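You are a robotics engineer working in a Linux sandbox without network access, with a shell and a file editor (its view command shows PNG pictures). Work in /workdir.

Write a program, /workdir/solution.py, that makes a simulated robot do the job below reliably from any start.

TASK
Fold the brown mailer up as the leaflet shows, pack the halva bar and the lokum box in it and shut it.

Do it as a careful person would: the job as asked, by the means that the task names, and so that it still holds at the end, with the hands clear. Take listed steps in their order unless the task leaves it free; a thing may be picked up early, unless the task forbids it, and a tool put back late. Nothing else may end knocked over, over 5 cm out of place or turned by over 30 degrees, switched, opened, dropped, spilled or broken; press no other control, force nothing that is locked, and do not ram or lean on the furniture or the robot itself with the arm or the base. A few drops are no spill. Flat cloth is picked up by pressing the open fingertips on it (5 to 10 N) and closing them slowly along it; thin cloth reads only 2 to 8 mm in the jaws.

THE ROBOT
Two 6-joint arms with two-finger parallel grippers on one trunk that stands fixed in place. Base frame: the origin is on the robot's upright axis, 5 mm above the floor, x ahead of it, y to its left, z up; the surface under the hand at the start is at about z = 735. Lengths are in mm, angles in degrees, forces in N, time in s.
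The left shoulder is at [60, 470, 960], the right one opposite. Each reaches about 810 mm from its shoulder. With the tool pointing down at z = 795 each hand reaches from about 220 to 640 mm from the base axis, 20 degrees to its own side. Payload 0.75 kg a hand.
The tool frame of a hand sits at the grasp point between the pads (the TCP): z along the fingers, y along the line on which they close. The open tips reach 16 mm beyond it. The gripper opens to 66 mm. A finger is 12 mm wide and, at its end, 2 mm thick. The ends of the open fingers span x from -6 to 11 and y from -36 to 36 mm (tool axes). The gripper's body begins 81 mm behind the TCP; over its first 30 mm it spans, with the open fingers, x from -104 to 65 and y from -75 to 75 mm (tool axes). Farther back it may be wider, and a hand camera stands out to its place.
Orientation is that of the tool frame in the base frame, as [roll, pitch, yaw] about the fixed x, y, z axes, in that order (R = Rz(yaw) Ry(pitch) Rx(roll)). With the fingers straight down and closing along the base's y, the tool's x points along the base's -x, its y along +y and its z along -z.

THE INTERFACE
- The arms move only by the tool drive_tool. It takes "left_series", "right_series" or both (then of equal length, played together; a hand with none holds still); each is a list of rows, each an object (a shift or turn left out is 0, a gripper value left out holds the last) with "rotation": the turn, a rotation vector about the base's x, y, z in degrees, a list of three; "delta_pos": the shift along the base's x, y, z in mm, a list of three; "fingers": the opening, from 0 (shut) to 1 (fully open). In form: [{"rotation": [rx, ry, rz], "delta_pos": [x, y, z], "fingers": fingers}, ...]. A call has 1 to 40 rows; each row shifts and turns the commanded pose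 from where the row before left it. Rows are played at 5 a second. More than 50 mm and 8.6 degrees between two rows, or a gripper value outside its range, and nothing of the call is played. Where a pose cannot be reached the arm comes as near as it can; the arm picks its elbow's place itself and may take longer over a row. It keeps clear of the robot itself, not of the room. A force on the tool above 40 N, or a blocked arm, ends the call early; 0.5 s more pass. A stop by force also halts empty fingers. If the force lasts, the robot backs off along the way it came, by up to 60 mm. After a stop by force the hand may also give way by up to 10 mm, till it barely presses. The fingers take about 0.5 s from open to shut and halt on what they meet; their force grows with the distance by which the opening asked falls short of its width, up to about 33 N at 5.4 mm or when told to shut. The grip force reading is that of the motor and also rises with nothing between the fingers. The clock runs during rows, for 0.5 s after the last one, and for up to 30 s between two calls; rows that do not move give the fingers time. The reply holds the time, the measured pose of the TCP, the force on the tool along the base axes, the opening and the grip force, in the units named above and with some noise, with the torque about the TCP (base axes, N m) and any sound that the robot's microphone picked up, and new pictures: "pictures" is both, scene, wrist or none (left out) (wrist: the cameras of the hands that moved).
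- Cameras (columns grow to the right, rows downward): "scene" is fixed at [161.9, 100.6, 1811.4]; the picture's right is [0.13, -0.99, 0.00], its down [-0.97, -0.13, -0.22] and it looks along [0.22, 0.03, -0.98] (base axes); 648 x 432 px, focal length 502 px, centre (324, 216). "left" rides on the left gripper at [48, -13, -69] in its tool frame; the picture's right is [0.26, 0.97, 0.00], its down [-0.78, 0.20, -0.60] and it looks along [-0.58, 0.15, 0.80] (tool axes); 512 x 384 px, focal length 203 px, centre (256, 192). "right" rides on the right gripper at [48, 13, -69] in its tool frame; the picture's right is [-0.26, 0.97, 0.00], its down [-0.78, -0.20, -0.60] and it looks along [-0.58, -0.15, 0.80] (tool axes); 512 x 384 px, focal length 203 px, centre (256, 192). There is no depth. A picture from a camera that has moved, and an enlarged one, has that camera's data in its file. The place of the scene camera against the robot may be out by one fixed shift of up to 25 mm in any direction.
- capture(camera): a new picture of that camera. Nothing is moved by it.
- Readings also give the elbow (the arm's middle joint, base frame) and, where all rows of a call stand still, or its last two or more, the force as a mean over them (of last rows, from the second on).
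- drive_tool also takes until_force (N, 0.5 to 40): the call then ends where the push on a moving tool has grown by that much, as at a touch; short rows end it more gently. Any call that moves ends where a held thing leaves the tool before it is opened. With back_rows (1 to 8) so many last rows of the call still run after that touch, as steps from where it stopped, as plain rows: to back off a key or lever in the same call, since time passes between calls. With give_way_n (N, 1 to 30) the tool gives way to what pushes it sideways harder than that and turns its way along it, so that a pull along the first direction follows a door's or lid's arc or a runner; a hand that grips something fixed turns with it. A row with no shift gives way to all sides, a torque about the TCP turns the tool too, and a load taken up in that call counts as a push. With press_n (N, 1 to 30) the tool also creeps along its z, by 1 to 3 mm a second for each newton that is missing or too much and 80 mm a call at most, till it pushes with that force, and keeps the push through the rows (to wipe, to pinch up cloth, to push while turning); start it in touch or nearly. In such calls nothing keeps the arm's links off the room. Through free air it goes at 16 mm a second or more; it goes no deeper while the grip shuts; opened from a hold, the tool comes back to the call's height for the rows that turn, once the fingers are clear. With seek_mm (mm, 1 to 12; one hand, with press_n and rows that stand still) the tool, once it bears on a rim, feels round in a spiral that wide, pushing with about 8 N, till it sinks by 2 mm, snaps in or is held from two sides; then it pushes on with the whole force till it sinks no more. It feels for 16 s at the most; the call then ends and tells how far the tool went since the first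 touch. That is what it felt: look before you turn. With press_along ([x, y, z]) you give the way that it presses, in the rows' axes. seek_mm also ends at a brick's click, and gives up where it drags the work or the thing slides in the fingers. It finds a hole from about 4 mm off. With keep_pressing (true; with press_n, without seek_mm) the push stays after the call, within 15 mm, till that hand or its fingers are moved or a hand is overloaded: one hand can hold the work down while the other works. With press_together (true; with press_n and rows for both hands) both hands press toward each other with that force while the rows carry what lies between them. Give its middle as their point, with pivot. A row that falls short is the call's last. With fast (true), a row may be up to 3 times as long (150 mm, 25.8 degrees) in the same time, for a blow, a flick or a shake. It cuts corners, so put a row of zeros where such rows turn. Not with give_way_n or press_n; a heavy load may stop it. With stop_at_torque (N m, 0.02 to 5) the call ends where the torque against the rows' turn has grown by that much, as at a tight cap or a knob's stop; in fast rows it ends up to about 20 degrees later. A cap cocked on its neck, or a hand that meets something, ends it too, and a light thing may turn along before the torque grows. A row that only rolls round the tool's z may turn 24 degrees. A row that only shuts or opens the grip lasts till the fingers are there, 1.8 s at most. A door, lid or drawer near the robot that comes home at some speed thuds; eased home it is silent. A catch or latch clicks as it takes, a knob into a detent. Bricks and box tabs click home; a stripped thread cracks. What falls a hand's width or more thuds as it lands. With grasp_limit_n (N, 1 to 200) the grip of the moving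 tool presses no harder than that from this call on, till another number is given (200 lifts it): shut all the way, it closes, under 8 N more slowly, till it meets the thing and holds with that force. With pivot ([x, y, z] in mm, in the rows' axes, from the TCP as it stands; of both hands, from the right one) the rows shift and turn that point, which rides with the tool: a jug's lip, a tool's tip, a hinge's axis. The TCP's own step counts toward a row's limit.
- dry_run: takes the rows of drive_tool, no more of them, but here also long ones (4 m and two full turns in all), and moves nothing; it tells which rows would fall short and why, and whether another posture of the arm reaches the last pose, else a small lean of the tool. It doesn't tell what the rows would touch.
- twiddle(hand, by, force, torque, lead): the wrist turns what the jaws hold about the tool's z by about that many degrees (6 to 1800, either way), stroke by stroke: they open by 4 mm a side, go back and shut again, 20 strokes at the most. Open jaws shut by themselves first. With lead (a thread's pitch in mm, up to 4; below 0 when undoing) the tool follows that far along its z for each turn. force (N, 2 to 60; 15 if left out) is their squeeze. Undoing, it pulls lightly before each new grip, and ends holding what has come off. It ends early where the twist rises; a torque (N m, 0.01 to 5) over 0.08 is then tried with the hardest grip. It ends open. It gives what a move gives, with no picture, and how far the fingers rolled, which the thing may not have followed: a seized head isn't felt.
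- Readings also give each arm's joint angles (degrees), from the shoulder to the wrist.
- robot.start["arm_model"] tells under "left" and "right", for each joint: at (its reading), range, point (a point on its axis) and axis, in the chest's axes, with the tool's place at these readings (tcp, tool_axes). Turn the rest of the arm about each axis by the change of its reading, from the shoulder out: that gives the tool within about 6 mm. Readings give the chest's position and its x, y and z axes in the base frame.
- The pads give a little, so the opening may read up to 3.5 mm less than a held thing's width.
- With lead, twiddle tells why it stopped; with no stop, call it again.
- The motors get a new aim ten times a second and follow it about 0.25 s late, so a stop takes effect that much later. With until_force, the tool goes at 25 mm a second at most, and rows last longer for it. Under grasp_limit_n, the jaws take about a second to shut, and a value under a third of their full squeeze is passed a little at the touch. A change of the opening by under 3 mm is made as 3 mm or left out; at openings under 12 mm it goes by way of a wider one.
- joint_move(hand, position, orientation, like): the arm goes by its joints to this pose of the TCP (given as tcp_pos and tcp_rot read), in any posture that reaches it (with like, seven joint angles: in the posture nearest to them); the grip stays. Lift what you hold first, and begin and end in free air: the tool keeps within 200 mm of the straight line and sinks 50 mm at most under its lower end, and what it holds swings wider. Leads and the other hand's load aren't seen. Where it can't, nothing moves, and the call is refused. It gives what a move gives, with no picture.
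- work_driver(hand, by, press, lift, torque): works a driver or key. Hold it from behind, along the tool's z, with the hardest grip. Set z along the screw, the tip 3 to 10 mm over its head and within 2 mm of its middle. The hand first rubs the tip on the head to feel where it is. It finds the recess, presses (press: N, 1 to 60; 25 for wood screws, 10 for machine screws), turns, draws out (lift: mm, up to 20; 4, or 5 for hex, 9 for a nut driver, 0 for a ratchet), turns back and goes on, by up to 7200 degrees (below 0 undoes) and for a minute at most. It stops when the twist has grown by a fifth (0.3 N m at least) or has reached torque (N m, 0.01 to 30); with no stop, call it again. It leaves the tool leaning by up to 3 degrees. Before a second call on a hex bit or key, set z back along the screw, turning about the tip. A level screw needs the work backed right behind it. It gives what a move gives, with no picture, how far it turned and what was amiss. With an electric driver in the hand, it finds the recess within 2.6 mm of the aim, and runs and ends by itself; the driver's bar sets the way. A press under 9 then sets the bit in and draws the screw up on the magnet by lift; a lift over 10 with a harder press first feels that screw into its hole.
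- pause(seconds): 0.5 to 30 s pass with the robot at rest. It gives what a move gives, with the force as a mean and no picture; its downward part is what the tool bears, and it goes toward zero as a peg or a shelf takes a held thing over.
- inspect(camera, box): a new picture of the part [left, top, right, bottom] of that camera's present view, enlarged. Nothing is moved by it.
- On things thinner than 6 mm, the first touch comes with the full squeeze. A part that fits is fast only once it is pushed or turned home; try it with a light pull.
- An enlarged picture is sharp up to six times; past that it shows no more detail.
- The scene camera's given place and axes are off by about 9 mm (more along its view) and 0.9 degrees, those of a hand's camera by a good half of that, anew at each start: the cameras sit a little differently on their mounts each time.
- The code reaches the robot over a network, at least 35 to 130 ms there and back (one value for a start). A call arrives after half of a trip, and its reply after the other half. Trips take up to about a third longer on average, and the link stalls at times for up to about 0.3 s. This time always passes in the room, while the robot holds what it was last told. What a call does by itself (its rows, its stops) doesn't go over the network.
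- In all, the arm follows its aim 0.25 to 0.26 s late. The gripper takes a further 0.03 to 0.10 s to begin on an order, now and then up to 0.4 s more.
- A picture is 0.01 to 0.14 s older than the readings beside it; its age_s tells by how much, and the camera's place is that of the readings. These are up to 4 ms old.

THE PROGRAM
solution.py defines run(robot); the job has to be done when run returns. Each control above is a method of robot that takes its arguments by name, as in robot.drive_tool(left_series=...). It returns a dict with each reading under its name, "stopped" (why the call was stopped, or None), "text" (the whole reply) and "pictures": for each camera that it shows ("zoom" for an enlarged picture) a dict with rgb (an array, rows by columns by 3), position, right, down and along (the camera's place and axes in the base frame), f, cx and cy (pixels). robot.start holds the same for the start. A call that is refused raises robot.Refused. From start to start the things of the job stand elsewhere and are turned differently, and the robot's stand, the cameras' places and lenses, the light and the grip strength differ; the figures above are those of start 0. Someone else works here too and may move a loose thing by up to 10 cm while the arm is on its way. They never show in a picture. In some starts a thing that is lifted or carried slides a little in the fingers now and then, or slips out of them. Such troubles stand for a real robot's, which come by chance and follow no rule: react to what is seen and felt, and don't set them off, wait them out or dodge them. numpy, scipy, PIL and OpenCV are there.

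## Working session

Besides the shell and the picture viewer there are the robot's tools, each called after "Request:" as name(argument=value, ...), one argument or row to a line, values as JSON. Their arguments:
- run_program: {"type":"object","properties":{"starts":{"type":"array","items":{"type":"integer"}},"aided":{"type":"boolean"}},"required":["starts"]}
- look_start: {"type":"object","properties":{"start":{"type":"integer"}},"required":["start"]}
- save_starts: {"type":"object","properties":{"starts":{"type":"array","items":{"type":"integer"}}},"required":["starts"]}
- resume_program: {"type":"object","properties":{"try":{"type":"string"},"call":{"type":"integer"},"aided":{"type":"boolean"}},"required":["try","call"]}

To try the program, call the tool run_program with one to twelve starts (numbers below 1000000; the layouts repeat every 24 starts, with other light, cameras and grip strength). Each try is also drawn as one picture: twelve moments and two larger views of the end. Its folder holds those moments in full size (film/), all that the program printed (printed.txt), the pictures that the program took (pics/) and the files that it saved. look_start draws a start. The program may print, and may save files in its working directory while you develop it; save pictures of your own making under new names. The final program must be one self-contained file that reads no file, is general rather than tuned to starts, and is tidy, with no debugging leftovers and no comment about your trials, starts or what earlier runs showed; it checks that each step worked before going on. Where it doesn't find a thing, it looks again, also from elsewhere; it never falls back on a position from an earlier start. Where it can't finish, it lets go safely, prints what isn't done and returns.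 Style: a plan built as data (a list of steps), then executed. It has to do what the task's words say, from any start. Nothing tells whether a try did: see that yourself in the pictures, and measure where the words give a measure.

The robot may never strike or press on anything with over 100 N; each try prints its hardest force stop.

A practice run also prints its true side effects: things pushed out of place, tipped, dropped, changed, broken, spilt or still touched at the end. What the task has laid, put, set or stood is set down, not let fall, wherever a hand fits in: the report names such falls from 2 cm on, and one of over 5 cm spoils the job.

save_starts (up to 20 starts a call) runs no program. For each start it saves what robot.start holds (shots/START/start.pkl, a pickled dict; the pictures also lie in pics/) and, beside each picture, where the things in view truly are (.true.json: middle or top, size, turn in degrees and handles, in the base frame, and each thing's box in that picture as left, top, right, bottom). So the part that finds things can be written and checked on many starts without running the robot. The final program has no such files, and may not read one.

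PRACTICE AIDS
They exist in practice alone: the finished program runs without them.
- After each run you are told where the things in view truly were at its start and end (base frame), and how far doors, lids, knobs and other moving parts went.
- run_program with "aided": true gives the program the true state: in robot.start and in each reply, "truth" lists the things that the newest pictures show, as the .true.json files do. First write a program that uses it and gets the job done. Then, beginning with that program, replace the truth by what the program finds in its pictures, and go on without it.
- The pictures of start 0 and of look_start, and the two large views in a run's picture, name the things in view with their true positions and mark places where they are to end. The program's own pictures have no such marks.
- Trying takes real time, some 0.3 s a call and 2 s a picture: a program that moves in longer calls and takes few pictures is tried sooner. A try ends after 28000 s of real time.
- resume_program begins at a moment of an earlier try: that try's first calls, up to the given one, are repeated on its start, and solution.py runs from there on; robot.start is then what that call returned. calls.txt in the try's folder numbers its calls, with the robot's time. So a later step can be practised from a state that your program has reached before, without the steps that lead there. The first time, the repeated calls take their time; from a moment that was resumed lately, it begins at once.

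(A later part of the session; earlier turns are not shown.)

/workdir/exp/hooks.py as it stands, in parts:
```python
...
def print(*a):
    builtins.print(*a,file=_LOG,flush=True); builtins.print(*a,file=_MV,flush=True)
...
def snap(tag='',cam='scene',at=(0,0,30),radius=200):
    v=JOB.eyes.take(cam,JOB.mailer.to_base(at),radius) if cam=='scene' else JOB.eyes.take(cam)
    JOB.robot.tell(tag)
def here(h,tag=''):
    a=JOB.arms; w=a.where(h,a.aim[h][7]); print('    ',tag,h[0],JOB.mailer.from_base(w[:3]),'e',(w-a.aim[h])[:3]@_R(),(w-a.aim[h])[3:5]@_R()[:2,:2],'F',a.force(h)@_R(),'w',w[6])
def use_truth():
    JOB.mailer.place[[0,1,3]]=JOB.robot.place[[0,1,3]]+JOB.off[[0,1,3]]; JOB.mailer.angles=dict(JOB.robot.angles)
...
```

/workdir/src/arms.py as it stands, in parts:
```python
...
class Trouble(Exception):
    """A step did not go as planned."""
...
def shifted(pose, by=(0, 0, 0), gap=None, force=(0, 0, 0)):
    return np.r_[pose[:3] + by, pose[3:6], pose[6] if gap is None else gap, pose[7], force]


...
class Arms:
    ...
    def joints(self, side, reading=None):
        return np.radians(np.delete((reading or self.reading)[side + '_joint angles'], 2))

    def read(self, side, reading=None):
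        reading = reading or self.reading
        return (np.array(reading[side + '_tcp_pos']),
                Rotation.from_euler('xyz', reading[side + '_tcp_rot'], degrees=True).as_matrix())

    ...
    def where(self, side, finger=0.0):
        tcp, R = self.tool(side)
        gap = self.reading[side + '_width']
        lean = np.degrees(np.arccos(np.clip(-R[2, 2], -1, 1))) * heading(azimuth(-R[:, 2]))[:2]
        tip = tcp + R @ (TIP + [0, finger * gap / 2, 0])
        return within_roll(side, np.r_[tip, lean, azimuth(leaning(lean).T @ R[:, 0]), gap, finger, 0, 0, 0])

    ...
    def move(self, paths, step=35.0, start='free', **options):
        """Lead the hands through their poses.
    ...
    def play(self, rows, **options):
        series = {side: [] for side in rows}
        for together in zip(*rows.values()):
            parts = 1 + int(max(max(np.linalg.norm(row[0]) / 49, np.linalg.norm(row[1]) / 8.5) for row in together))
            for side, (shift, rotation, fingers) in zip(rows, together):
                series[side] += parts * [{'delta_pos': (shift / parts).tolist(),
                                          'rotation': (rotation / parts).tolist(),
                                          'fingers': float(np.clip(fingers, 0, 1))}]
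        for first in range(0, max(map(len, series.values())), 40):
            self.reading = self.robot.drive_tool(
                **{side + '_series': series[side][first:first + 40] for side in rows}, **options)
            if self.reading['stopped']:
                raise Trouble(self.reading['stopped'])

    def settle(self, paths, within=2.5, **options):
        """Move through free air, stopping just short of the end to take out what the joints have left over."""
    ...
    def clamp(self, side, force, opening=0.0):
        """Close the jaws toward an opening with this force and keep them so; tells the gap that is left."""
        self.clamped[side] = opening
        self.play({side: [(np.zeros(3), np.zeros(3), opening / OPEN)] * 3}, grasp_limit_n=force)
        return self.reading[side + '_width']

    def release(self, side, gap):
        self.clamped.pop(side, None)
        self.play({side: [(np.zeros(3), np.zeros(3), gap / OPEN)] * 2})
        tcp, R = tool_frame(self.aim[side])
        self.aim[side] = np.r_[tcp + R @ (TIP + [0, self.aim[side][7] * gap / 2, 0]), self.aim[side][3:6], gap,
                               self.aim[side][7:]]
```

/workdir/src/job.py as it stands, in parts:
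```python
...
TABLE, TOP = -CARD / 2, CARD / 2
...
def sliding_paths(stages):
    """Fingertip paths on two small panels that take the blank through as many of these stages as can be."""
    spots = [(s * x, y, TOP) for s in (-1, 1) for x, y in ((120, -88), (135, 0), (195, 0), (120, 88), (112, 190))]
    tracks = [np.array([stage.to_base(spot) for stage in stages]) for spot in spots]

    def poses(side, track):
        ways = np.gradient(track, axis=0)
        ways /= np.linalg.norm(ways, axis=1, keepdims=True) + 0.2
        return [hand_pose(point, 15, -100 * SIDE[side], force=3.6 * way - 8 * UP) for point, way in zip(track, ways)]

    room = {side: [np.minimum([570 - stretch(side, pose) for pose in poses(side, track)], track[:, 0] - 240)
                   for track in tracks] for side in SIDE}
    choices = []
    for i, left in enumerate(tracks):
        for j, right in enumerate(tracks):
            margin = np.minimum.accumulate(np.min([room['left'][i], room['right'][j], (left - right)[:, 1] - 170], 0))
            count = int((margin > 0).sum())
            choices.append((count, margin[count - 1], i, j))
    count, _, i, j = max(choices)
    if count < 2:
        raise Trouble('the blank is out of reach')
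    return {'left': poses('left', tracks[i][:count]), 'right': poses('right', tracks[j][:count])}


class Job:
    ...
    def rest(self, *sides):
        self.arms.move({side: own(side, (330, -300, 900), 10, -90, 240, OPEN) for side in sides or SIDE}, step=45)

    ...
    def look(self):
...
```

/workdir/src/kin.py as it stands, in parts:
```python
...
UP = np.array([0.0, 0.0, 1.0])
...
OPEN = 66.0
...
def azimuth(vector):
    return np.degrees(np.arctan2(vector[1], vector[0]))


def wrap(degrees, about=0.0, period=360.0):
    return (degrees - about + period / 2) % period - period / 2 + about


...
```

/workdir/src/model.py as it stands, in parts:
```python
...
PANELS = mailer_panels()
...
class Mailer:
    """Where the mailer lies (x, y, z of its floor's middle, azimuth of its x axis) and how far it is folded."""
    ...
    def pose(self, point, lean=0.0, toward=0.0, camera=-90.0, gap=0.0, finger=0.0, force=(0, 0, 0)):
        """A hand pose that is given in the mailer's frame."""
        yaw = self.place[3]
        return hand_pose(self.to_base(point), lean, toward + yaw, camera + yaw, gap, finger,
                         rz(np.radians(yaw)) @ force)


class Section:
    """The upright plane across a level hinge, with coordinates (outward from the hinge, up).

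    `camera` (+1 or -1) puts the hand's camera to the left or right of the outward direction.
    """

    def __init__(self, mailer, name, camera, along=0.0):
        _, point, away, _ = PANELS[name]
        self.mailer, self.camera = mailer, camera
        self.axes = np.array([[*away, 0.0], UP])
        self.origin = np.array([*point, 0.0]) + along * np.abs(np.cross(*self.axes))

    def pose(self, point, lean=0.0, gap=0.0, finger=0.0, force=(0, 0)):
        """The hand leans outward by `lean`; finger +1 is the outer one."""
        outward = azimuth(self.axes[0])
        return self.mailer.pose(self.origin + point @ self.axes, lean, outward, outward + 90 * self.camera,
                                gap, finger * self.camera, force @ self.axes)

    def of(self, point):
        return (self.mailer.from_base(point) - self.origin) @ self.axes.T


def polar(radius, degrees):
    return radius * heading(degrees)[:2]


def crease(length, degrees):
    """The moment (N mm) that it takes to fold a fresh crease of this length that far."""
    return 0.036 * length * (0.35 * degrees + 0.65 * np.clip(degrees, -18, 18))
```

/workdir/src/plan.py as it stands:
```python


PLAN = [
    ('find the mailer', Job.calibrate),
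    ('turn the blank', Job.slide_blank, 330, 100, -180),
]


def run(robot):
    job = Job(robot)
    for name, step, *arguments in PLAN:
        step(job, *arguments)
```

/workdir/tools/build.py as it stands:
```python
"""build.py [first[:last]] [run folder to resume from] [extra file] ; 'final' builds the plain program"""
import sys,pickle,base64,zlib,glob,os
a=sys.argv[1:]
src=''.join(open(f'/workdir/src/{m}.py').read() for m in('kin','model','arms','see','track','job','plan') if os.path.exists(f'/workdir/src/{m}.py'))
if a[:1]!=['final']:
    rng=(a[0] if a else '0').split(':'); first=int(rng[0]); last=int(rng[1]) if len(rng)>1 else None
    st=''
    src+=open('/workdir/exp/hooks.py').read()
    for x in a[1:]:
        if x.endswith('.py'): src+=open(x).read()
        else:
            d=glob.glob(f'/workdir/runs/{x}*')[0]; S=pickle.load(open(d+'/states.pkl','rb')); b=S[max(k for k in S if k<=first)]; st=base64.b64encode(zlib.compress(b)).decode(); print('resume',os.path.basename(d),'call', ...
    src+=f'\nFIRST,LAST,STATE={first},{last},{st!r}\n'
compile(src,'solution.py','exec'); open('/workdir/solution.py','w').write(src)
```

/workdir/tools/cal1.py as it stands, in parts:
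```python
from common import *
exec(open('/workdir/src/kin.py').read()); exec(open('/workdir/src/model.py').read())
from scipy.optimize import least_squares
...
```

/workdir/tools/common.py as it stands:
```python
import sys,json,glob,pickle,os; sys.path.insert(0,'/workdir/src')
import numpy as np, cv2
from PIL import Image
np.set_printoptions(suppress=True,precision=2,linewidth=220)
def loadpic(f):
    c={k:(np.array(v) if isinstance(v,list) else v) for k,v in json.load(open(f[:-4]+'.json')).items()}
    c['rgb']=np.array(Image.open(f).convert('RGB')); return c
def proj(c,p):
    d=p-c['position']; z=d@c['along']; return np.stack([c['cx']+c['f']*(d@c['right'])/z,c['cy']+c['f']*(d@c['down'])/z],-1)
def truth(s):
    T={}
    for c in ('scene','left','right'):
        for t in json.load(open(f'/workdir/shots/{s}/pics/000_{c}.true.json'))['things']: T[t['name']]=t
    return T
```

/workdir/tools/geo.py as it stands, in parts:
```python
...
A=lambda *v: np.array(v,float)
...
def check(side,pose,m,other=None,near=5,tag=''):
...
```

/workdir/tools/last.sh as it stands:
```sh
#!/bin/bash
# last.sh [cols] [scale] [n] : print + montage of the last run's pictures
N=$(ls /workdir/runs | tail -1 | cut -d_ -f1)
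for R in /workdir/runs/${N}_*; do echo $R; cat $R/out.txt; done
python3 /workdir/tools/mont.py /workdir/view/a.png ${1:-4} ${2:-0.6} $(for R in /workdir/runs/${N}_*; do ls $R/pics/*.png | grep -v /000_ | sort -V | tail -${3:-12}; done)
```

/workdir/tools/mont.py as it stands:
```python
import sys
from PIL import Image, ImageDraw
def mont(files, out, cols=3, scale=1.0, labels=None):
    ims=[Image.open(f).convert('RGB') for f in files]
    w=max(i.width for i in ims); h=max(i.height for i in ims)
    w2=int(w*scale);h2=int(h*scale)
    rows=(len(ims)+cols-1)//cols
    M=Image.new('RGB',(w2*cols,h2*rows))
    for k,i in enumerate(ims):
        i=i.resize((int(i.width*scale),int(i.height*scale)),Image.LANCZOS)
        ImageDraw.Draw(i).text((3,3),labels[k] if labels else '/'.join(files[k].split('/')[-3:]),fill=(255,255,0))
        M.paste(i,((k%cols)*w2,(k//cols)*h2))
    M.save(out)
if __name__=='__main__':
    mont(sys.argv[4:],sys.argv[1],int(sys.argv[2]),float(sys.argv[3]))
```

```bash
cd /workdir && python3 - <<'E'
s=open('src/arms.py').read()
s=s.replace("""            if self.reading['stopped']:
                raise Trouble(self.reading['stopped'])
""","""            if self.reading['stopped'] or 'out of reach' in self.reading['text']:
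                for side in rows:
                    self.aim[side], self.command[side] = self.where(side, self.aim[side][7]), self.joints(side)
                raise Trouble(self.reading['stopped'] or 'an arm could not reach its pose')
""")
open('src/arms.py','w').write(s)
s=open('src/model.py').read()
s=s.replace("""    `camera` (+1 or -1) puts the hand's camera to the left or right of the outward direction.
    \"\"\"

    def __init__(self, mailer, name, camera, along=0.0):
        _, point, away, _ = PANELS[name]
        self.mailer, self.camera = mailer, camera
        self.axes = np.array([[*away, 0.0], UP])
        self.origin = np.array([*point, 0.0]) + along * np.abs(np.cross(*self.axes))
""","""    `camera` (+1 or -1) puts the hand's camera to the left or right of the outward direction. The plane lies
    `along` the hinge from its middle, and the hand leans that way by `tilt`.
    \"\"\"

    def __init__(self, mailer, name, camera, along=0.0, tilt=0.0):
        _, point, away, _ = PANELS[name]
        self.mailer, self.camera = mailer, camera
        self.axes = np.array([[*away, 0.0], UP])
        hinge = np.abs(np.cross(*self.axes))
        self.origin, self.tilt = np.array([*point, 0.0]) + along * hinge, tilt * hinge
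""")
s=s.replace("""        outward = azimuth(self.axes[0])
        return self.mailer.pose(self.origin + point @ self.axes, lean, outward, outward + 90 * self.camera,
                                gap, finger * self.camera, force @ self.axes)
""","""        lean = lean * self.axes[0] + self.tilt
        return self.mailer.pose(self.origin + point @ self.axes, np.linalg.norm(lean), azimuth(lean),
                                azimuth(self.axes[0]) + 90 * self.camera, gap, finger * self.camera, force @ self.axes)
""")
open('src/model.py','w').write(s)
s=open('src/job.py').read().replace("track[:, 0] - 240","track[:, 0] - 255")
open('src/job.py','w').write(s)
s=open('src/plan.py').read().replace("330, 100, -180","320, 10, -155")
open('src/plan.py','w').write(s)
E
cat > /tmp/g.py <<'E'
import sys; sys.path.insert(0,'/workdir/tools')
from geo import *
m=Mailer([320,10,738,-155])
S=Section(m,'front',1,-45)
hold=m.pose((65,20,1.5),25,40,150)
check('right',hold,m,tag='hold')
for t,p in ((0,(61,-1.5)),(40,(47,39)),(100,(-5,45)),(150,(-41,26))):
    m.angles={'front':t}; check('left',S.pose(A(*p),10,36,1),m,hold,2,tag=f'front{t}')
hold=m.pose((-150,-30,1.5),30,-140,-90+180)
for cam in (90,-90,0):
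  hold=m.pose((-150,-30,1.5),30,-140,cam)
  for b in (0,100,125,150):
    m.angles={'front':85,'back':b}; check('left',hold,m,near=8,tag=f'hold{cam} {b}')
hold=m.pose((-150,-30,1.5),30,-140,90)
for cam in (1,-1):
  S=Section(m,'back',cam,-45)
  for t,l,r in ((0,10,230),(12,40,230),(20,70,210),(50,40,210),(90,0,210),(115,-25,210)):
    m.angles={'front':85,'back':t}; check('right',S.pose(polar(r,t),l,10,1),m,hold,0,tag=f'{cam} back{t}')
  S=Section(m,'back',cam,-75)
  for t,l,r in ((60,65,55),(90,55,52),(120,30,52),(150,15,52)):
    m.angles={'front':85,'back':t}; check('right',S.pose(polar(r,t)+polar(4,t-90),l,0),m,hold,3,tag=f'{cam} push{t}')
E
python3 /tmp/g.py
```

```text
hold r q [64, 33, 111, 1, 11, -112] LIMIT str391 minX111 f+/floor -1; f-/floor -1
front0 l q [52, 31, 109, 5, 30, 73]  str397 minX252 f+/front -1
front40 l q [52, 28, 106, 4, 37, 75]  str412 minX258 f+/front -1
front100 l q [54, 34, 92, 3, 44, 77]  str463 minX280 f+/front 1
front150 l q [55, 42, 81, 2, 47, 78]  str497 minX295 f+/front 0
hold90 0 l q [32, 50, 78, 37, 55, 124]  str506 minX387 f+/left front ear -3; f+/left outer -0; f+/left top 6; f-/left front ear 8; f-/left outer -1; f-/left top 2; f-/left inner 6
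hold90 100 l q [32, 50, 78, 37, 55, 124]  str506 minX387 f+/left front ear -3; f+/left outer -0; f+/left top 6; f-/left front ear 8; f-/left outer -1; f-/left top 2; f-/left inner 6
hold90 125 l q [32, 50, 78, 37, 55, 124]  str506 minX387 f+/left front ear -3; f+/left outer -0; f+/left top 6; f-/left front ear 8; f-/left outer -1; f-/left top 2; f-/left inner 6
hold90 150 l q [32, 50, 78, 37, 55, 124]  str506 minX387 f+/left front ear -3; f+/left outer -0; f+/left top 6; f-/left front ear 8; f-/left outer -1; f-/left top 2; f-/left inner 6
hold-90 0 l q [32, 50, 76, 37, 55, -55]  str511 minX391 f+/left outer -1; f+/left top 2; f+/left inner 6; f-/left front ear 1; f-/left outer -0; f-/left top 7
hold-90 100 l q [32, 50, 76, 37, 55, -55]  str511 minX391 f+/left outer -1; f+/left top 2; f+/left inner 6; f-/left front ear 1; f-/left outer -0; f-/left top 7
hold-90 125 l q [32, 50, 76, 37, 55, -55]  str511 minX391 f+/left outer -1; f+/left top 2; f+/left inner 6; f-/left front ear 1; f-/left outer -0; f-/left top 7
hold-90 150 l q [32, 50, 76, 37, 55, -55]  str511 minX391 f+/left outer -1; f+/left top 2; f+/left inner 6; f-/left front ear 1; f-/left outer -0; f-/left top 7
hold0 0 l q [32, 50, 77, 37, 55, 35]  str510 minX406 f+/left front ear 0; f+/left outer -2; f+/left top 1; f+/left inner 5; f-/left outer -1; f-/left top 1; f-/left inner 6
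hold0 100 l q [32, 50, 77, 37, 55, 35]  str510 minX406 f+/left front ear 0; f+/left outer -2; f+/left top 1; f+/left inner 5; f-/left outer -1; f-/left top 1; f-/left inner 6
hold0 125 l q [32, 50, 77, 37, 55, 35]  str510 minX406 f+/left front ear 0; f+/left outer -2; f+/left top 1; f+/left inner 5; f-/left outer -1; f-/left top 1; f-/left inner 6
hold0 150 l q [32, 50, 77, 37, 55, 35]  str510 minX406 f+/left front ear 0; f+/left outer -2; f+/left top 1; f+/left inner 5; f-/left outer -1; f-/left top 1; f-/left inner 6
1 back0 r q [25, 43, 86, -167, -52, -8]  str481 minX361 f+/flap -2
1 back12 r q [14, 44, 84, -137, -69, -33]  str490 minX384 f+/flap -2
1 back20 r q [10, 53, 79, -115, -87, -45]  str504 minX392 f+/flap -2
1 back50 r q [25, 31, 83, -138, -73, -16]  str492 minX346 f+/flap -2
1 back90 r q [54, 45, 39, 0, -96, 29]  str588 minX255 f+/flap -2
1 back115 r q [68, 65, 11, 159, -120, 35] LIMIT str678 minX190 f+/flap -2
1 push60 r q [29, 57, 73, 73, 71, 143]  str519 minX347 f+/back 2; f-/back -0; f-/lid 1; rail/lid -1; rail/flap -3
1 push90 r q [34, 53, 73, 65, 63, 153]  str520 minX330 f+/back 2; f-/back 1
1 push120 r q [44, 51, 65, 34, 58, -177] LIMIT str542 minX300 f+/back 2; f-/back 1
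1 push150 r q [51, 57, 51, 15, 66, -159]  str570 minX279 f+/back 2; f-/back 1; rail/OTHER rail 25
-1 back0 r q [25, 44, 84, 13, 53, -7]  str487 minX419 f-/flap -2
-1 back12 r q [14, 45, 82, 42, 69, -32]  str495 minX436 f-/flap -2
-1 back20 r q [10, 54, 77, 65, 88, -43]  str509 minX441 f-/flap -2
-1 back50 r q [25, 32, 81, 42, 73, -15]  str498 minX398 f-/flap -2
-1 back90 r q [54, 47, 35, 0, 98, 29]  str593 minX315 f-/flap -2
-1 back115 r q [68, 65, 11, -21, 120, 35] LIMIT str683 minX258 f-/flap -2
-1 push60 r q [29, 58, 71, 73, 71, -36]  str525 minX397 f+/back -0; f+/lid 1; f+/left wing 3; f-/back 2; rail/lid -1; rail/flap -3
-1 push90 r q [34, 54, 71, 64, 64, -26]  str526 minX380 f+/back 1; f-/back 2
-1 push120 r q [44, 52, 62, 33, 59, 4]  str547 minX354 f+/back 1; f-/back 2
-1 push150 r q [51, 59, 48, 15, 67, 21]  str575 minX336 f+/back 1; f-/back 2; rail/OTHER rail 21
```

```bash
cd /workdir && cp exp/x.py exp/x_old25.py && sed -i 's/320, 10, -155/320, -20, -155/' src/plan.py && cat > exp/x.py <<'E'
def hold(job,h,pose,force=22):
    arms=job.arms
    arms.settle({h:[shifted(pose,90*UP),shifted(pose,4*UP)]}); arms.move({h:[pose,shifted(pose,force=-force*UP)]},start='onward'); here(h,'hold')
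def unhold(job,h):
    arms=job.arms; p=arms.aim[h]
    arms.move({h:[shifted(p),shifted(p,10*UP),shifted(p,90*UP)]},start='onward')
def to_edge(job,h,S,L,push=8):
    arms=job.arms
    arms.settle({h:[S.pose(A(L+7,50),10,36,1),S.pose(A(L+7,TABLE+5),10,36,1)]})
    arms.move({h:[S.pose(A(L+7,TABLE),10,36,1,(0,-2)),S.pose(A(L,TABLE),10,36,1,(-2,-2)),S.pose(A(L,TABLE),10,36,1,(-push,-2))]},start='onward'); here(h,'edge')
def front(job):
    job.look(); job.off=job.mailer.place-job.robot.place; job.off[3]=wrap(job.off[3]); print(job.off)
    arms,m=job.arms,job.mailer; h='left'
    hold(job,'right',m.pose((68,22,TOP),25,70,-90))
    S=Section(m,'front',1,-40)
    to_edge(job,h,S,61)
    arms.move({h:[S.pose(polar(61,t)-A(0,2),10,36,1,(-f,.5)) for t,f in ((5,8),(20,7),(40,6))]},start='onward',step=12); here(h); snap('40',h)
    def P(t,r=48,k=1): return S.pose(polar(r,t)+polar(1.5,t-90),10,36,1,k*polar(crease(190,t)/r,t+100))
    arms.move({h:[P(60,52),P(80),P(100)]},start='onward',step=12); here(h); snap('100',h)
    arms.move({h:[P(120),P(138),P(153)]},start='onward',step=12); here(h); snap('153',h)
    arms.move({h:[P(t,48,max(0,(t-85)/68)) for t in (135,115,95,70)]+[S.pose(A(30,100),10,36,1)]},start='onward',step=12); snap('free',h)
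    here('right'); unhold(job,'right')
def back(job):
    use_truth(); arms,m=job.arms,job.mailer; h='right'
    hold(job,'left',m.pose((-148,-25,TOP),30,-140,0),26)
    S=Section(m,'back',-1,-45); L=230.5
    to_edge(job,h,S,L,6)
    arms.move({h:[S.pose(A(*p),l,36,1,(-f,.5)) for p,l,f in (((L,5),10,6),((L-3,25),25,5),((L-10,50),45,4))]},start='onward',step=12); here(h); snap('lifted',h)
    arms.move({h:[S.pose(A(*p),l,g,1) for p,l,g in (((L-28,60),58,30),((L-42,62),60,25))]},start='onward',step=12); here(h); snap('in',h)
PLAN+=[('front',front),('back',back)]
E
python3 tools/build.py 0 exp/x.py
```

```text
(no output)
```

Request:
run_program(
  starts=[22],
  aided=true,
)

```text
start 22: the program ran to its end; ended at 146 s after 74 calls; force stops 0; side effects: sweet box left side is still touched; picture: runs/026_start22/film.png
truly, at the start (base frame, mm): brown mailer middle [330.0, -123.0, 743.0], turned -112.0 degrees; halva bar middle [325.0, 365.0, 750.0], turned 23.0 degrees; brown mailer inside top [333.0, -125.0, 744.0], turned -112.0 degrees; lokum box middle [337.0, -503.0, 751.0], turned -94.0 degrees; brown mailer left outer wall middle [378.0, -4.0, 743.0], turned to -0.0 degrees (shut 90.0, open 0.0); brown mailer left wall top middle [391.0, 28.0, 743.0], turned to 0.0 degrees (shut 90.0, open 0.0); brown mailer left front ear middle [294.0, 22.0, 743.0], turned to -0.0 degrees (shut 90.0, open 0.0); brown mailer left inner wall middle [404.0, 59.0, 743.0], turned to 0.0 degrees (shut 90.0, open 0.0); brown mailer right lid wing middle [453.0, -292.0, 743.0], turned to 0.0 degrees (shut 90.0, open 0.0); brown mailer right back ear middle [365.0, -269.0, 743.0], turned to 0.0 degrees (shut 90.0, open 0.0); brown mailer left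 back ear middle [457.0, -44.0, 743.0], turned to 0.0 degrees (shut 90.0, open 0.0); brown mailer right outer wall middle [281.0, -242.0, 743.0], turned to -0.0 degrees (shut 90.0, open 0.0); brown mailer right wall top middle [268.0, -274.0, 743.0], turned to 0.0 degrees (shut 90.0, open 0.0); brown mailer lid middle [494.0, -190.0, 743.0], turned to -0.0 degrees (shut 90.0, open 0.0); brown mailer front wall middle [247.0, -89.0, 743.0], turned to 0.0 degrees (shut 90.0, open 0.0); brown mailer back wall middle [413.0, -157.0, 743.0], turned to -0.0 degrees (shut 90.0, open 0.0)
truly, at the end (base frame, mm): brown mailer middle [327.0, -21.0, 743.0], turned -155.0 degrees; halva bar middle [325.0, 365.0, 750.0], turned 23.0 degrees; brown mailer inside top [329.0, -25.0, 744.0], turned -155.0 degrees; lokum box middle [337.0, -503.0, 751.0], turned -94.0 degrees; brown mailer left wall top middle [475.0, 48.0, 743.0], turned to 0.9 degrees (shut 90.0, open 0.0); brown mailer left outer wall middle [444.0, 34.0, 743.0], turned to -0.1 degrees (shut 90.0, open 0.0); brown mailer left inner wall middle [505.0, 63.0, 743.0], turned to -0.0 degrees (shut 90.0, open 0.0); brown mailer left front ear middle [399.0, 110.0, 743.0], turned to 0.0 degrees (shut 90.0, open 0.0); brown mailer tuck flap middle [439.0, -258.0, 743.0], turned to 1.1 degrees (shut 90.0, open 0.0); brown mailer lid middle [403.0, -182.0, 743.0], turned to -0.1 degrees (shut 90.0, open 0.0); brown mailer left back ear middle [474.0, -49.0, 743.0], turned to 0.0 degrees (shut 90.0, open 0.0); brown mailer left lid wing middle [502.0, -136.0, 743.0], turned to 0.2 degrees (shut 90.0, open 0.0); brown mailer front wall middle [289.0, 60.0, 743.0], turned to 0.0 degrees (shut 90.0, open 0.0); brown mailer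 right lid wing middle [304.0, -229.0, 743.0], turned to 0.2 degrees (shut 90.0, open 0.0); brown mailer back wall middle [366.0, -102.0, 743.0], turned to 0.0 degrees (shut 90.0, open 0.0); brown mailer right back ear middle [255.0, -152.0, 743.0], turned to 0.0 degrees (shut 90.0, open 0.0)
truly, parts that move: brown mailer left outer wall turns from 90 (shut) to 0 (open) degrees: -0 at the start, -0.1 to -0 on the way, -0.1 at the end; brown mailer left wall top turns from 90 (shut) to 0 (open) degrees: 0 at the start, 0 to 0.9 on the way, 0.9 at the end; brown mailer left front ear turns from 90 (shut) to 0 (open) degrees: -0 at the start, -0 to -0 on the way, 0 at the end; brown mailer left inner wall turns from 90 (shut) to 0 (open) degrees: 0 at the start, 0 to 0 on the way, -0 at the end; brown mailer right lid wing turns from 90 (shut) to 0 (open) degrees: 0 at the start, 0 to 0.2 on the way, 0.2 at the end; brown mailer right back ear turns from 90 (shut) to 0 (open) degrees: 0 at the start, 0 to 0 on the way, 0 at the end; brown mailer left back ear turns from 90 (shut) to 0 (open) degrees: 0 at the start, 0 to 0 on the way, 0 at the end; brown mailer right outer wall turns from 90 (shut) to 0 (open) degrees: -0 at the start, -0 to -0 on the way, 0 at the end
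```

```bash
cd /workdir && tools/last.sh 3 0.6 6
```

```text
/workdir/runs/026_start22
== 0 find the mailer (call 1, 0.0 s)
[2.4 4.8 5.  1.6 1.4 2.4] [4.2 5.6 3.7 0.  1.3 4.2]
0.8348832130432129 [1.9 3.3 2.3 2.8 2.5 4.  3.  2.4 1.9 2.4 3.1 3.8 2.8] [ 324.9 -123.   744.5 -112.5]
== 1 turn the blank (call 33, 61.8 s)
[ 325.  -123.1  744.5 -112.5]
[ 326.   -41.6  744.5 -147.1]
[ 321.6  -22.7  744.5 -153.8]
== 2 front (call 44, 93.8 s)
[-4.4  0.3  1.5 -0.8]
     hold r [68.1 21.4  2.2] e [ 0.1 -0.6  0.7] [ 0.1 -0.3] F [-0.3 -0.8 24. ] w 0.0
     edge l [ -40.9 -119.1   -0.7] e [-0.9  0.9  0.8] [-0.1 -0.3] F [  0.7 -14.3   4.5] w 36.7
      l [-40.  -98.7  38. ] e [-0.   7.   0.8] [ 0.2 -1.6] F [-1.4 -1.8 -5.6] w 35.8
54   TRUE 40 [ 327.  -23.  743. -154.]  
      l [-40.3 -47.6  48.9] e [-0.3  4.6  1.3] [ 0.3 -1.1] F [  1.  -11.2   1.1] w 35.8
56   TRUE 100 [ 327.  -23.  743. -154.]  
      l [-40.6 -22.6  12.2] e [ -0.6  -5.7 -11. ] [0.  0.9] F [  0.4 -13.    2.6] w 35.8
58   TRUE 153 [ 327.  -23.  743. -154.]  
60   TRUE free [ 327.  -23.  743. -154.]  
      r [67.9 21.9  2.2] e [-0.1 -0.1  0.7] [ 0.2 -0.5] F [-0.6 -0.1 24.2] w 0.0
== 3 back (call 61, 125.1 s)
     hold l [-149.7  -25.3    3.8] e [-1.7 -0.3  2.3] [0.1 0.2] F [-0.1 -0.2 32.5] w 0.0
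     edge r [-43.8 295.3  -0.3] e [1.2 5.8 1.2] [-0.1 -0.1] F [3.3 7.9 7.1] w 36.9
      r [-42.1 272.7  51. ] e [ 2.9 -6.8  1. ] [-0.9  0.1] F [ 9.7 -0.8  2.4] w 36.0
72   TRUE lifted [ 327.  -21.  743. -155.]  flap=1 LTo=1
      r [-42.7 247.6  61.8] e [ 2.3  0.1 -0.2] [-0.9 -0.5] F [-1.2  0.5  2.9] w 25.0
74   TRUE in [ 327.  -21.  743. -155.]  flap=1 LTo=1
end 74 145.9
```

```bash
cd /workdir && sed -i 's/320, -20, -155/320, -45, -155/' src/plan.py && cat > exp/x.py <<'E'
def hold(job,h,pose,force=22):
    arms=job.arms
    arms.settle({h:[shifted(pose,90*UP),shifted(pose,4*UP)]}); arms.move({h:[pose,shifted(pose,force=-force*UP)]},start='onward'); here(h,'hold')
def unhold(job,h):
    arms=job.arms; p=arms.aim[h]
    arms.move({h:[shifted(p),shifted(p,10*UP),shifted(p,90*UP)]},start='onward')
def pinch_lift(job,h,S,L,lean=55,grip=10,press=18):
    arms=job.arms
    arms.settle({h:[S.pose(A(L+5,90),6,OPEN,1),S.pose(A(L+5,TABLE+5),6,OPEN,1)]})
    arms.move({h:[S.pose(A(L+5,TABLE),6,OPEN,1,(0,-2)),S.pose(A(L,TABLE),6,OPEN,1,(-2,-2))]},start='onward'); here(h,'edge')
    arms.move({h:[S.pose(A(L,TABLE),2,OPEN,1,(0,-press))]},start='onward')
    gap=arms.clamp(h,grip,45); here(h,'shut')
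    at=S.of(arms.where(h,-S.camera)[:3]); print('inner',at)
    arms.aim[h]=S.pose(at,2,gap,-1,(0,-press))
    arms.move({h:[S.pose(at+A(0,2*np.sin(np.radians(-l))),l,gap+l*l*at[0]/5000,-1,(0,-press)) for l in np.linspace(0,-lean,6)]},start='onward'); here(h,'up'); snap('up',h)
    arms.move({h:shifted(arms.aim[h],force=-12*UP)},start='onward')
    arms.clamped.clear()
    arms.move({h:[S.pose(at+A(0,2),-lean,OPEN,-1,(0,-6)),S.pose(at+A(0,2),-lean,OPEN,-1),S.pose(at+A(-5,30),-lean,OPEN,-1),S.pose(at+A(0,90),-20,OPEN,-1)]},start='onward'); snap('free',h)
def lift(job):
    job.look(); job.off=job.mailer.place-job.robot.place; job.off[3]=wrap(job.off[3]); print(job.off)
    pinch_lift(job,'right',Section(job.mailer,'front',1,0),51,42)
def front(job):
    snap('','right'); use_truth(); arms,m=job.arms,job.mailer; h='left'
    hold(job,'right',m.pose((68,22,TOP),25,70,-90))
    S=Section(m,'front',1,-40)
    def P(t,k=1,back=0):
        lean=np.interp(t,(20,80),(30,10)); a=max(t,90-lean)
        return S.pose(polar(61,t)+polar(1.5,t-90)-polar(13,a)+A(back,0),lean,36,1,k*polar(crease(190,t)/50,a+95))
    a=m['front']
    arms.settle({h:[shifted(P(a,0,10),70*UP),P(a,0,10)]})
    arms.move({h:[P(a,0),P(40),P(60),P(80),P(100)]},start='onward',step=12); here(h); snap('100',h)
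    arms.move({h:[P(120),P(138),P(153)]},start='onward',step=12); here(h); snap('153',h)
    arms.move({h:[P(t,max(0,(t-85)/68)) for t in (135,115,95,70)]+[S.pose(A(30,100),10,36,1)]},start='onward',step=12); snap('free',h)
    here('right'); unhold(job,'right')
def flap(job):
    use_truth(); pinch_lift(job,'right',Section(job.mailer,'flap',-1,-30),55,52)
def back(job):
    snap('','right'); use_truth(); arms,m=job.arms,job.mailer; h='right'; r=25
    hold(job,'left',m.pose((-148,-25,TOP),30,-140,0),24)
    S=Section(m,'flap',-1,-30)
    arms.settle({h:[S.pose(A(70,90),54,30),S.pose(polar(80,36),54,30),S.pose(polar(r,36),54,30)]})
    gap=arms.clamp(h,33); here(h,'grip'); arms.aim[h][6]=gap
    S=Section(m,'back',-1,-30)
    def P(t,d,b=30,k=1): return S.pose(polar(61,t)+polar(114.5,t+d)+polar(r,t+d+b),90-t-d-b,3,0,k*polar(crease(190,t)/130,t+90))
    arms.move({h:[P(t,min(10,t/4),26) for t in (10,20,35,50,65,80,90)]},start='onward'); here(h); snap('raised',h)
    arms.move({h:[P(75,7,26,.7),P(60,3,26,.3),P(46,0,26,0)]},start='onward'); here(h)
    arms.release(h,30); arms.move({h:shifted(arms.aim[h],55*UP)}); snap('free',h)
def over(job):
    use_truth(); arms,m=job.arms,job.mailer; h='right'
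    S=Section(m,'back',-1,-70)
    def P(t,k=1,r=52): return S.pose(polar(r,t)+polar(4,t-90),np.interp(t,(60,90,150),(70,55,15)),0,0,k*polar(crease(190,t)/r,t+105))
    arms.move({h:[S.pose(A(230,200),50),S.pose(A(200,80),72),S.pose(A(90,72),74),S.pose(A(40,70),74,0,0,(-1,1))]}); here(h); snap('under',h)
    arms.move({h:[P(80,.7,58),P(100),P(120)]},start='onward',step=12); here(h); snap('120',h)
    arms.move({h:[P(138),P(152)]},start='onward',step=12); here(h); snap('152',h); here('left')
    arms.move({h:[P(t,max(0,(t-85)/68)) for t in (135,115,95,70)]+[S.pose(A(100,100),60)]},start='onward',step=12); snap('free',h)
    unhold(job,'left'); job.rest(); snap('done')
PLAN+=[('lift',lift),('front',front),('flap',flap),('back',back),('over',over)]
E
python3 tools/build.py 1 026 exp/x.py
```

```text
resume 026_start22 call 33
```

Request:
resume_program(
  try="026_start22",
  call=33,
  aided=true,
)

```text
start 22: the program ran to its end; ended at 133 s after 33 calls; force stops 1, the hardest at 40 N; side effects: sweet box is still touched; picture: runs/027_start22/film.png
truly, at the start (base frame, mm): brown mailer middle [330.0, -123.0, 743.0], turned -112.0 degrees; halva bar middle [325.0, 365.0, 750.0], turned 23.0 degrees; brown mailer inside top [333.0, -125.0, 744.0], turned -112.0 degrees; lokum box middle [337.0, -503.0, 751.0], turned -94.0 degrees; brown mailer left outer wall middle [378.0, -4.0, 743.0], turned to -0.0 degrees (shut 90.0, open 0.0); brown mailer left wall top middle [391.0, 28.0, 743.0], turned to 0.0 degrees (shut 90.0, open 0.0); brown mailer left front ear middle [294.0, 22.0, 743.0], turned to -0.0 degrees (shut 90.0, open 0.0); brown mailer left inner wall middle [404.0, 59.0, 743.0], turned to 0.0 degrees (shut 90.0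, open 0.0); brown mailer right lid wing middle [453.0, -292.0, 743.0], turned to 0.0 degrees (shut 90.0, open 0.0); brown mailer right back ear middle [365.0, -269.0, 743.0], turned to 0.0 degrees (shut 90.0, open 0.0); brown mailer left back ear middle [457.0, -44.0, 743.0], turned to 0.0 degrees (shut 90.0, open 0.0); brown mailer right outer wall middle [281.0, -242.0, 743.0], turned to -0.0 degrees (shut 90.0, open 0.0); brown mailer right wall top middle [268.0, -274.0, 743.0], turned to 0.0 degrees (shut 90.0, open 0.0); brown mailer lid middle [494.0, -190.0, 743.0], turned to -0.0 degrees (shut 90.0, open 0.0); brown mailer front wall middle [247.0, -89.0, 743.0], turned to 0.0 degrees (shut 90.0, open 0.0); brown mailer back wall middle [413.0, -157.0, 743.0], turned to -0.0 degrees (shut 90.0, open 0.0)
truly, at the end (base frame, mm): brown mailer middle [326.0, -56.0, 743.0], turned -153.0 degrees; halva bar middle [325.0, 365.0, 750.0], turned 23.0 degrees; brown mailer inside top [328.0, -59.0, 744.0], turned -153.0 degrees; lokum box middle [337.0, -503.0, 751.0], turned -94.0 degrees; brown mailer front wall middle [286.0, 24.0, 747.0], turned to 8.4 degrees (shut 90.0, open 0.0); brown mailer right outer wall middle [211.0, -113.0, 743.0], turned to 0.1 degrees (shut 90.0, open 0.0); brown mailer right back ear middle [257.0, -189.0, 743.0], turned to 0.0 degrees (shut 90.0, open 0.0); brown mailer left front ear middle [395.0, 77.0, 747.0], turned to 0.0 degrees (shut 90.0, open 0.0); brown mailer back wall middle [366.0, -136.0, 743.0], turned to 0.0 degrees (shut 90.0, open 0.0); brown mailer right wall top middle [180.0, -129.0, 743.0], turned to 0.0 degrees (shut 90.0, open 0.0); brown mailer right inner wall middle [151.0, -143.0, 743.0], turned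 to 0.0 degrees (shut 90.0, open 0.0); brown mailer right front ear middle [178.0, -31.0, 747.0], turned to 0.0 degrees (shut 90.0, open 0.0); brown mailer left outer wall middle [442.0, 2.0, 743.0], turned to 0.1 degrees (shut 90.0, open 0.0); brown mailer right lid wing middle [308.0, -264.0, 743.0], turned to 0.0 degrees (shut 90.0, open 0.0); brown mailer lid middle [405.0, -215.0, 743.0], turned to -0.0 degrees (shut 90.0, open 0.0); brown mailer left wall top middle [472.0, 17.0, 743.0], turned to -0.0 degrees (shut 90.0, open 0.0)
truly, parts that move: brown mailer left outer wall turns from 90 (shut) to 0 (open) degrees: -0 at the start, -0 to 0.1 on the way, 0.1 at the end; brown mailer left wall top turns from 90 (shut) to 0 (open) degrees: 0 at the start, 0 to 0 on the way, -0 at the end; brown mailer left front ear turns from 90 (shut) to 0 (open) degrees: -0 at the start, -0 to -0 on the way, 0 at the end; brown mailer left inner wall turns from 90 (shut) to 0 (open) degrees: 0 at the start, 0 to 0 on the way, -0 at the end; brown mailer right lid wing turns from 90 (shut) to 0 (open) degrees: 0 at the start, 0 to 0 on the way, 0 at the end; brown mailer right back ear turns from 90 (shut) to 0 (open) degrees: 0 at the start, 0 to 0.1 on the way, 0 at the end; brown mailer left back ear turns from 90 (shut) to 0 (open) degrees: 0 at the start, 0 to 0 on the way, 0 at the end; brown mailer right outer wall turns from 90 (shut) to 0 (open) degrees: -0 at the start, -0 to 0.1 on the way, 0.1 at the end
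```

```bash
cd /workdir && tools/last.sh 4 0.6 12
```

```text
/workdir/runs/027_start22
== 1 turn the blank (call 34, 61.8 s)
[ 325.  -123.1  744.5 -112.6]
[ 321.9  -58.8  744.5 -150.6]
[ 320.3  -50.8  744.5 -153.9]
== 2 lift (call 45, 91.3 s)
[-3.7  0.2  1.5  0.1]
     edge r [  -2.2 -109.9   -2.3] e [-2.2  0.1 -0.8] [0.2 0.2] F [-10.1 -12.3  -0.6] w 66.0
     shut r [  -1.4 -108.6   -1.8] e [-1.4  1.4 -0.3] [ 0.5 -0.2] F [ -9.5 -11.3  12.8] w 65.0
inner [-15.4   0.7]
     up r [ -1.8 -43.5   2. ] e [-1.8  0.1 -0. ] [-0.  -0.9] F [-4.  -3.4 15.6] w 45.2
53   TRUE up [ 326.  -54.  743. -154.]  front=8
56   TRUE free [ 326.  -56.  743. -153.]  front=8
== 3 front (call 56, 115.4 s)
57   TRUE  [ 326.  -56.  743. -153.]  front=8
     hold r [66.7 23.3  2.5] e [-1.3  1.3  1. ] [ 0.5 -0.1] F [ 2.4  2.3 28. ] w 0.0
   ! 65 ['stopped in row 3 (left hand): the force on the tool passed its limit at 40 N (the readings are from after the stop); the commanded pose is now the measured one']
FAILED Trouble('stopped in row 3 (left hand): the force on the tool passed its limit at 40 N (the readings are from after the stop); the commanded pose is now the measured one')
66   TRUE fail [ 326.  -56.  743. -153.]  front=8
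end 66 132.8
```

View /workdir/view/a.png

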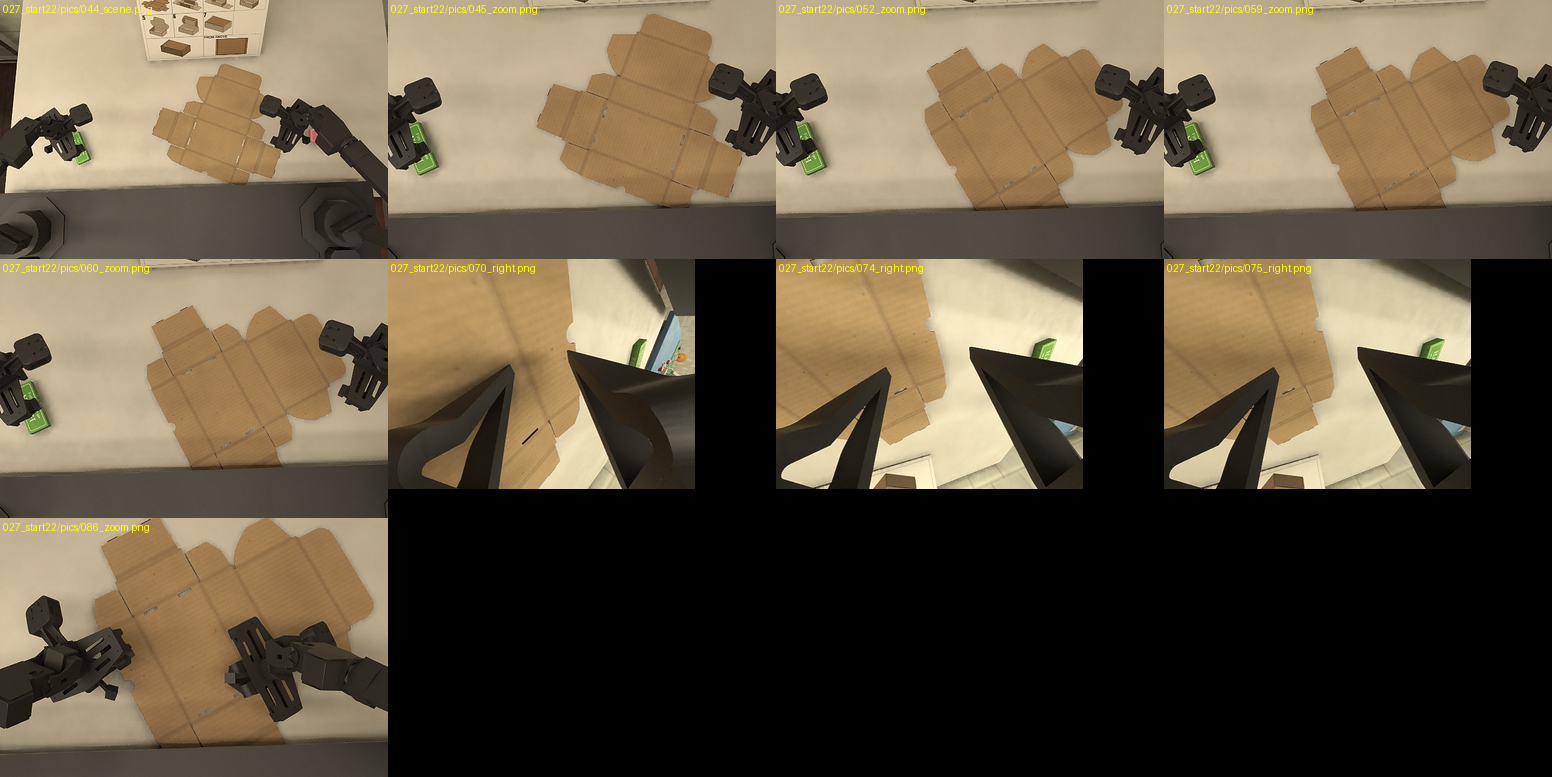

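```bash
cd /workdir && tail -22 runs/027*/moves.txt | cut -c1-150
```

```text
inner [-15.4   0.7]
52   r [ -1.8 -43.5   2. ] e[-1.8  0.1 -0. ] F[-4.  -3.4 15.6] w45.2
     up r [ -1.8 -43.5   2. ] e [-1.8  0.1 -0. ] [-0.  -0.9] F [-4.  -3.4 15.6] w 45.2
53   TRUE up [ 326.  -54.  743. -154.]  front=8
54   r [ -1.6 -43.4   2.1] e[-1.6  0.3  0.1] F[-2.  -1.9  9.7] w45.8
55   r [ -0.9 -41.   89.9] e[-0.9  2.6 -0.8] F[ 4.6  4.9 -0.8] w66.0
56   TRUE free [ 326.  -56.  743. -153.]  front=8
== 3 front (call 56, 115.4 s)
57   TRUE  [ 326.  -56.  743. -153.]  front=8
58   r [65.6 23.  20.9] e[-2.4  1.   1.4] F[-0.5 -1.3  2.4] w0.3
59   r [66.5 23.4  5.4] e[-1.5  1.4 -0.1] F[-2.2 -1.1  4. ] w0.3
60   r [66.7 23.3  2.5] e[-1.3  1.3  1. ] F[ 2.4  2.3 28. ] w0.0
     hold r [66.7 23.3  2.5] e [-1.3  1.3  1. ] [ 0.5 -0.1] F [ 2.4  2.3 28. ] w 0.0
61   l [ -42.6 -123.1   13.2] e[-2.6 -0.1  3.1] F[0.6 0.5 3.4] w35.8
62   l [ -41.5 -121.9   -0.7] e[-1.5  1.2  3.1] F[-0.8 -4.   9.1] w36.0
63   l [ -41.2 -121.4   -0.7] e[-1.2  1.7  3.2] F[-1.3 -9.4 14.6] w36.0
64   l [ -41.1 -121.    -0.7] e[-1.1  2.1  3.1] F[ -3.2 -12.3  19.4] w36.1
   ! 65 ['stopped in row 3 (left hand): the force on the tool passed its limit at 40 N (the readings are from after the stop); the commanded pose is n
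65   l [ -43.2 -117.8   -0.3] e[0. 0. 0.] F[-1.7  4.4 -0.9] w35.8
FAILED Trouble('stopped in row 3 (left hand): the force on the tool passed its limit at 40 N (the readings are from after the stop); the commanded pos
66   TRUE fail [ 326.  -56.  743. -153.]  front=8
end 66 132.8
```

```bash
cd /workdir && grep -A16 '== 2' runs/023*/moves.txt | cut -c1-130; grep -A9 '== 2' runs/027*/moves.txt | cut -c1-130;  grep -A12 '== 2' runs/022*/out.txt | cut -c1-130; ls runs/023*/pics | tail -12; python3 tools/mont.py view/a.png 3 1.0 $(ls runs/023*/pics/*left.png | tail -8 | head -0) runs/025*/pics/109_right.png runs/025*/pics/112_right.png runs/027*/pics/070_right.png
```

```text
== 2 lift (call 51, 109.2 s)
[-3.5 -1.2  1.3  0.4]
53   l [   0.6 -112.7   16.3] e[ 0.6  2.3 -1.2] F[-0.9  2.   2.5] w65.5
54   l [  -0.2 -118.     3. ] e[-0.2 -3.  -0.5] F[ 1.5 -0.2  2.2] w65.5
55   l [  -0.6 -114.5    3.6] e[-0.6  0.5  0.1] F[ 3.9 -5.4  2.2] w65.5
56   l [  -0.7 -106.2   -0.4] e[-0.7  3.8  1.1] F[ 2.8 -4.1  1.6] w65.5
     edge l [  -0.7 -106.2   -0.4] e [-0.7  3.8  1.1] [0.4 0. ] F [ 2.8 -4.1  1.6] w 65.5
57   l [  -0.5 -106.7   -1.2] e[-0.5  3.3  0.3] F[ 6.4 -7.9 21.9] w65.2
     down l [  -0.5 -106.7   -1.2] e [-0.5  3.3  0.3] [ 0.5 -0.1] F [ 6.4 -7.9 21.9] w 65.2
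     shut l [  -0.8 -105.4   -1.2] e [-0.8  4.6  0.3] [0.4 0. ] F [ 4.2 -6.  19.8] w 63.8
59   TRUE shut [ 333.   91.  738. -180.]  
inner [-17.3   1. ]
60   l [ -0.9 -44.4   2.9] e[-0.9 -2.7  0.2] F[  9.7 -17.7  28.5] w52.8
     up l [ -0.9 -44.4   2.9] e [-0.9 -2.7  0.2] [-0.1  0.5] F [  9.7 -17.7  28.5] w 52.8
61   TRUE up [ 333.   91.  738. -180.]  front=66
62   l [ -0.8 -46.3   3.4] e[-0.8 -4.7  0.7] F[-2.7  7.  13.7] w48.0
63   l [ -1.4 -42.7  67.8] e[-1.4 -1.  -3.3] F[-5.7 10.  -3.8] w66.0
== 2 lift (call 45, 91.3 s)
[-3.7  0.2  1.5  0.1]
47   r [   1.7 -118.    18.1] e[ 1.7 -3.   0.6] F[1.9 1.9 2. ] w65.7
48   r [  -0.8 -113.3    3. ] e[-0.8  1.7 -0.5] F[2.1 1.1 2.1] w65.7
49   r [  -2.2 -109.9   -2.3] e[-2.2  0.1 -0.8] F[-10.1 -12.3  -0.6] w66.0
     edge r [  -2.2 -109.9   -2.3] e [-2.2  0.1 -0.8] [0.2 0.2] F [-10.1 -12.3  -0.6] w 66.0
50   r [  -1.7 -108.9   -2. ] e[-1.7  1.1 -0.5] F[ -9.  -10.9  12.4] w65.3
     shut r [  -1.4 -108.6   -1.8] e [-1.4  1.4 -0.3] [ 0.5 -0.2] F [ -9.5 -11.3  12.8] w 65.0
inner [-15.4   0.7]
52   r [ -1.8 -43.5   2. ] e[-1.8  0.1 -0. ] F[-4.  -3.4 15.6] w45.2
083_left.json
083_left.png
084_left.json
084_left.png
091_left.json
091_left.png
093_left.json
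093_left.png
095_left.json
095_left.png
098_left.json
098_left.png
```

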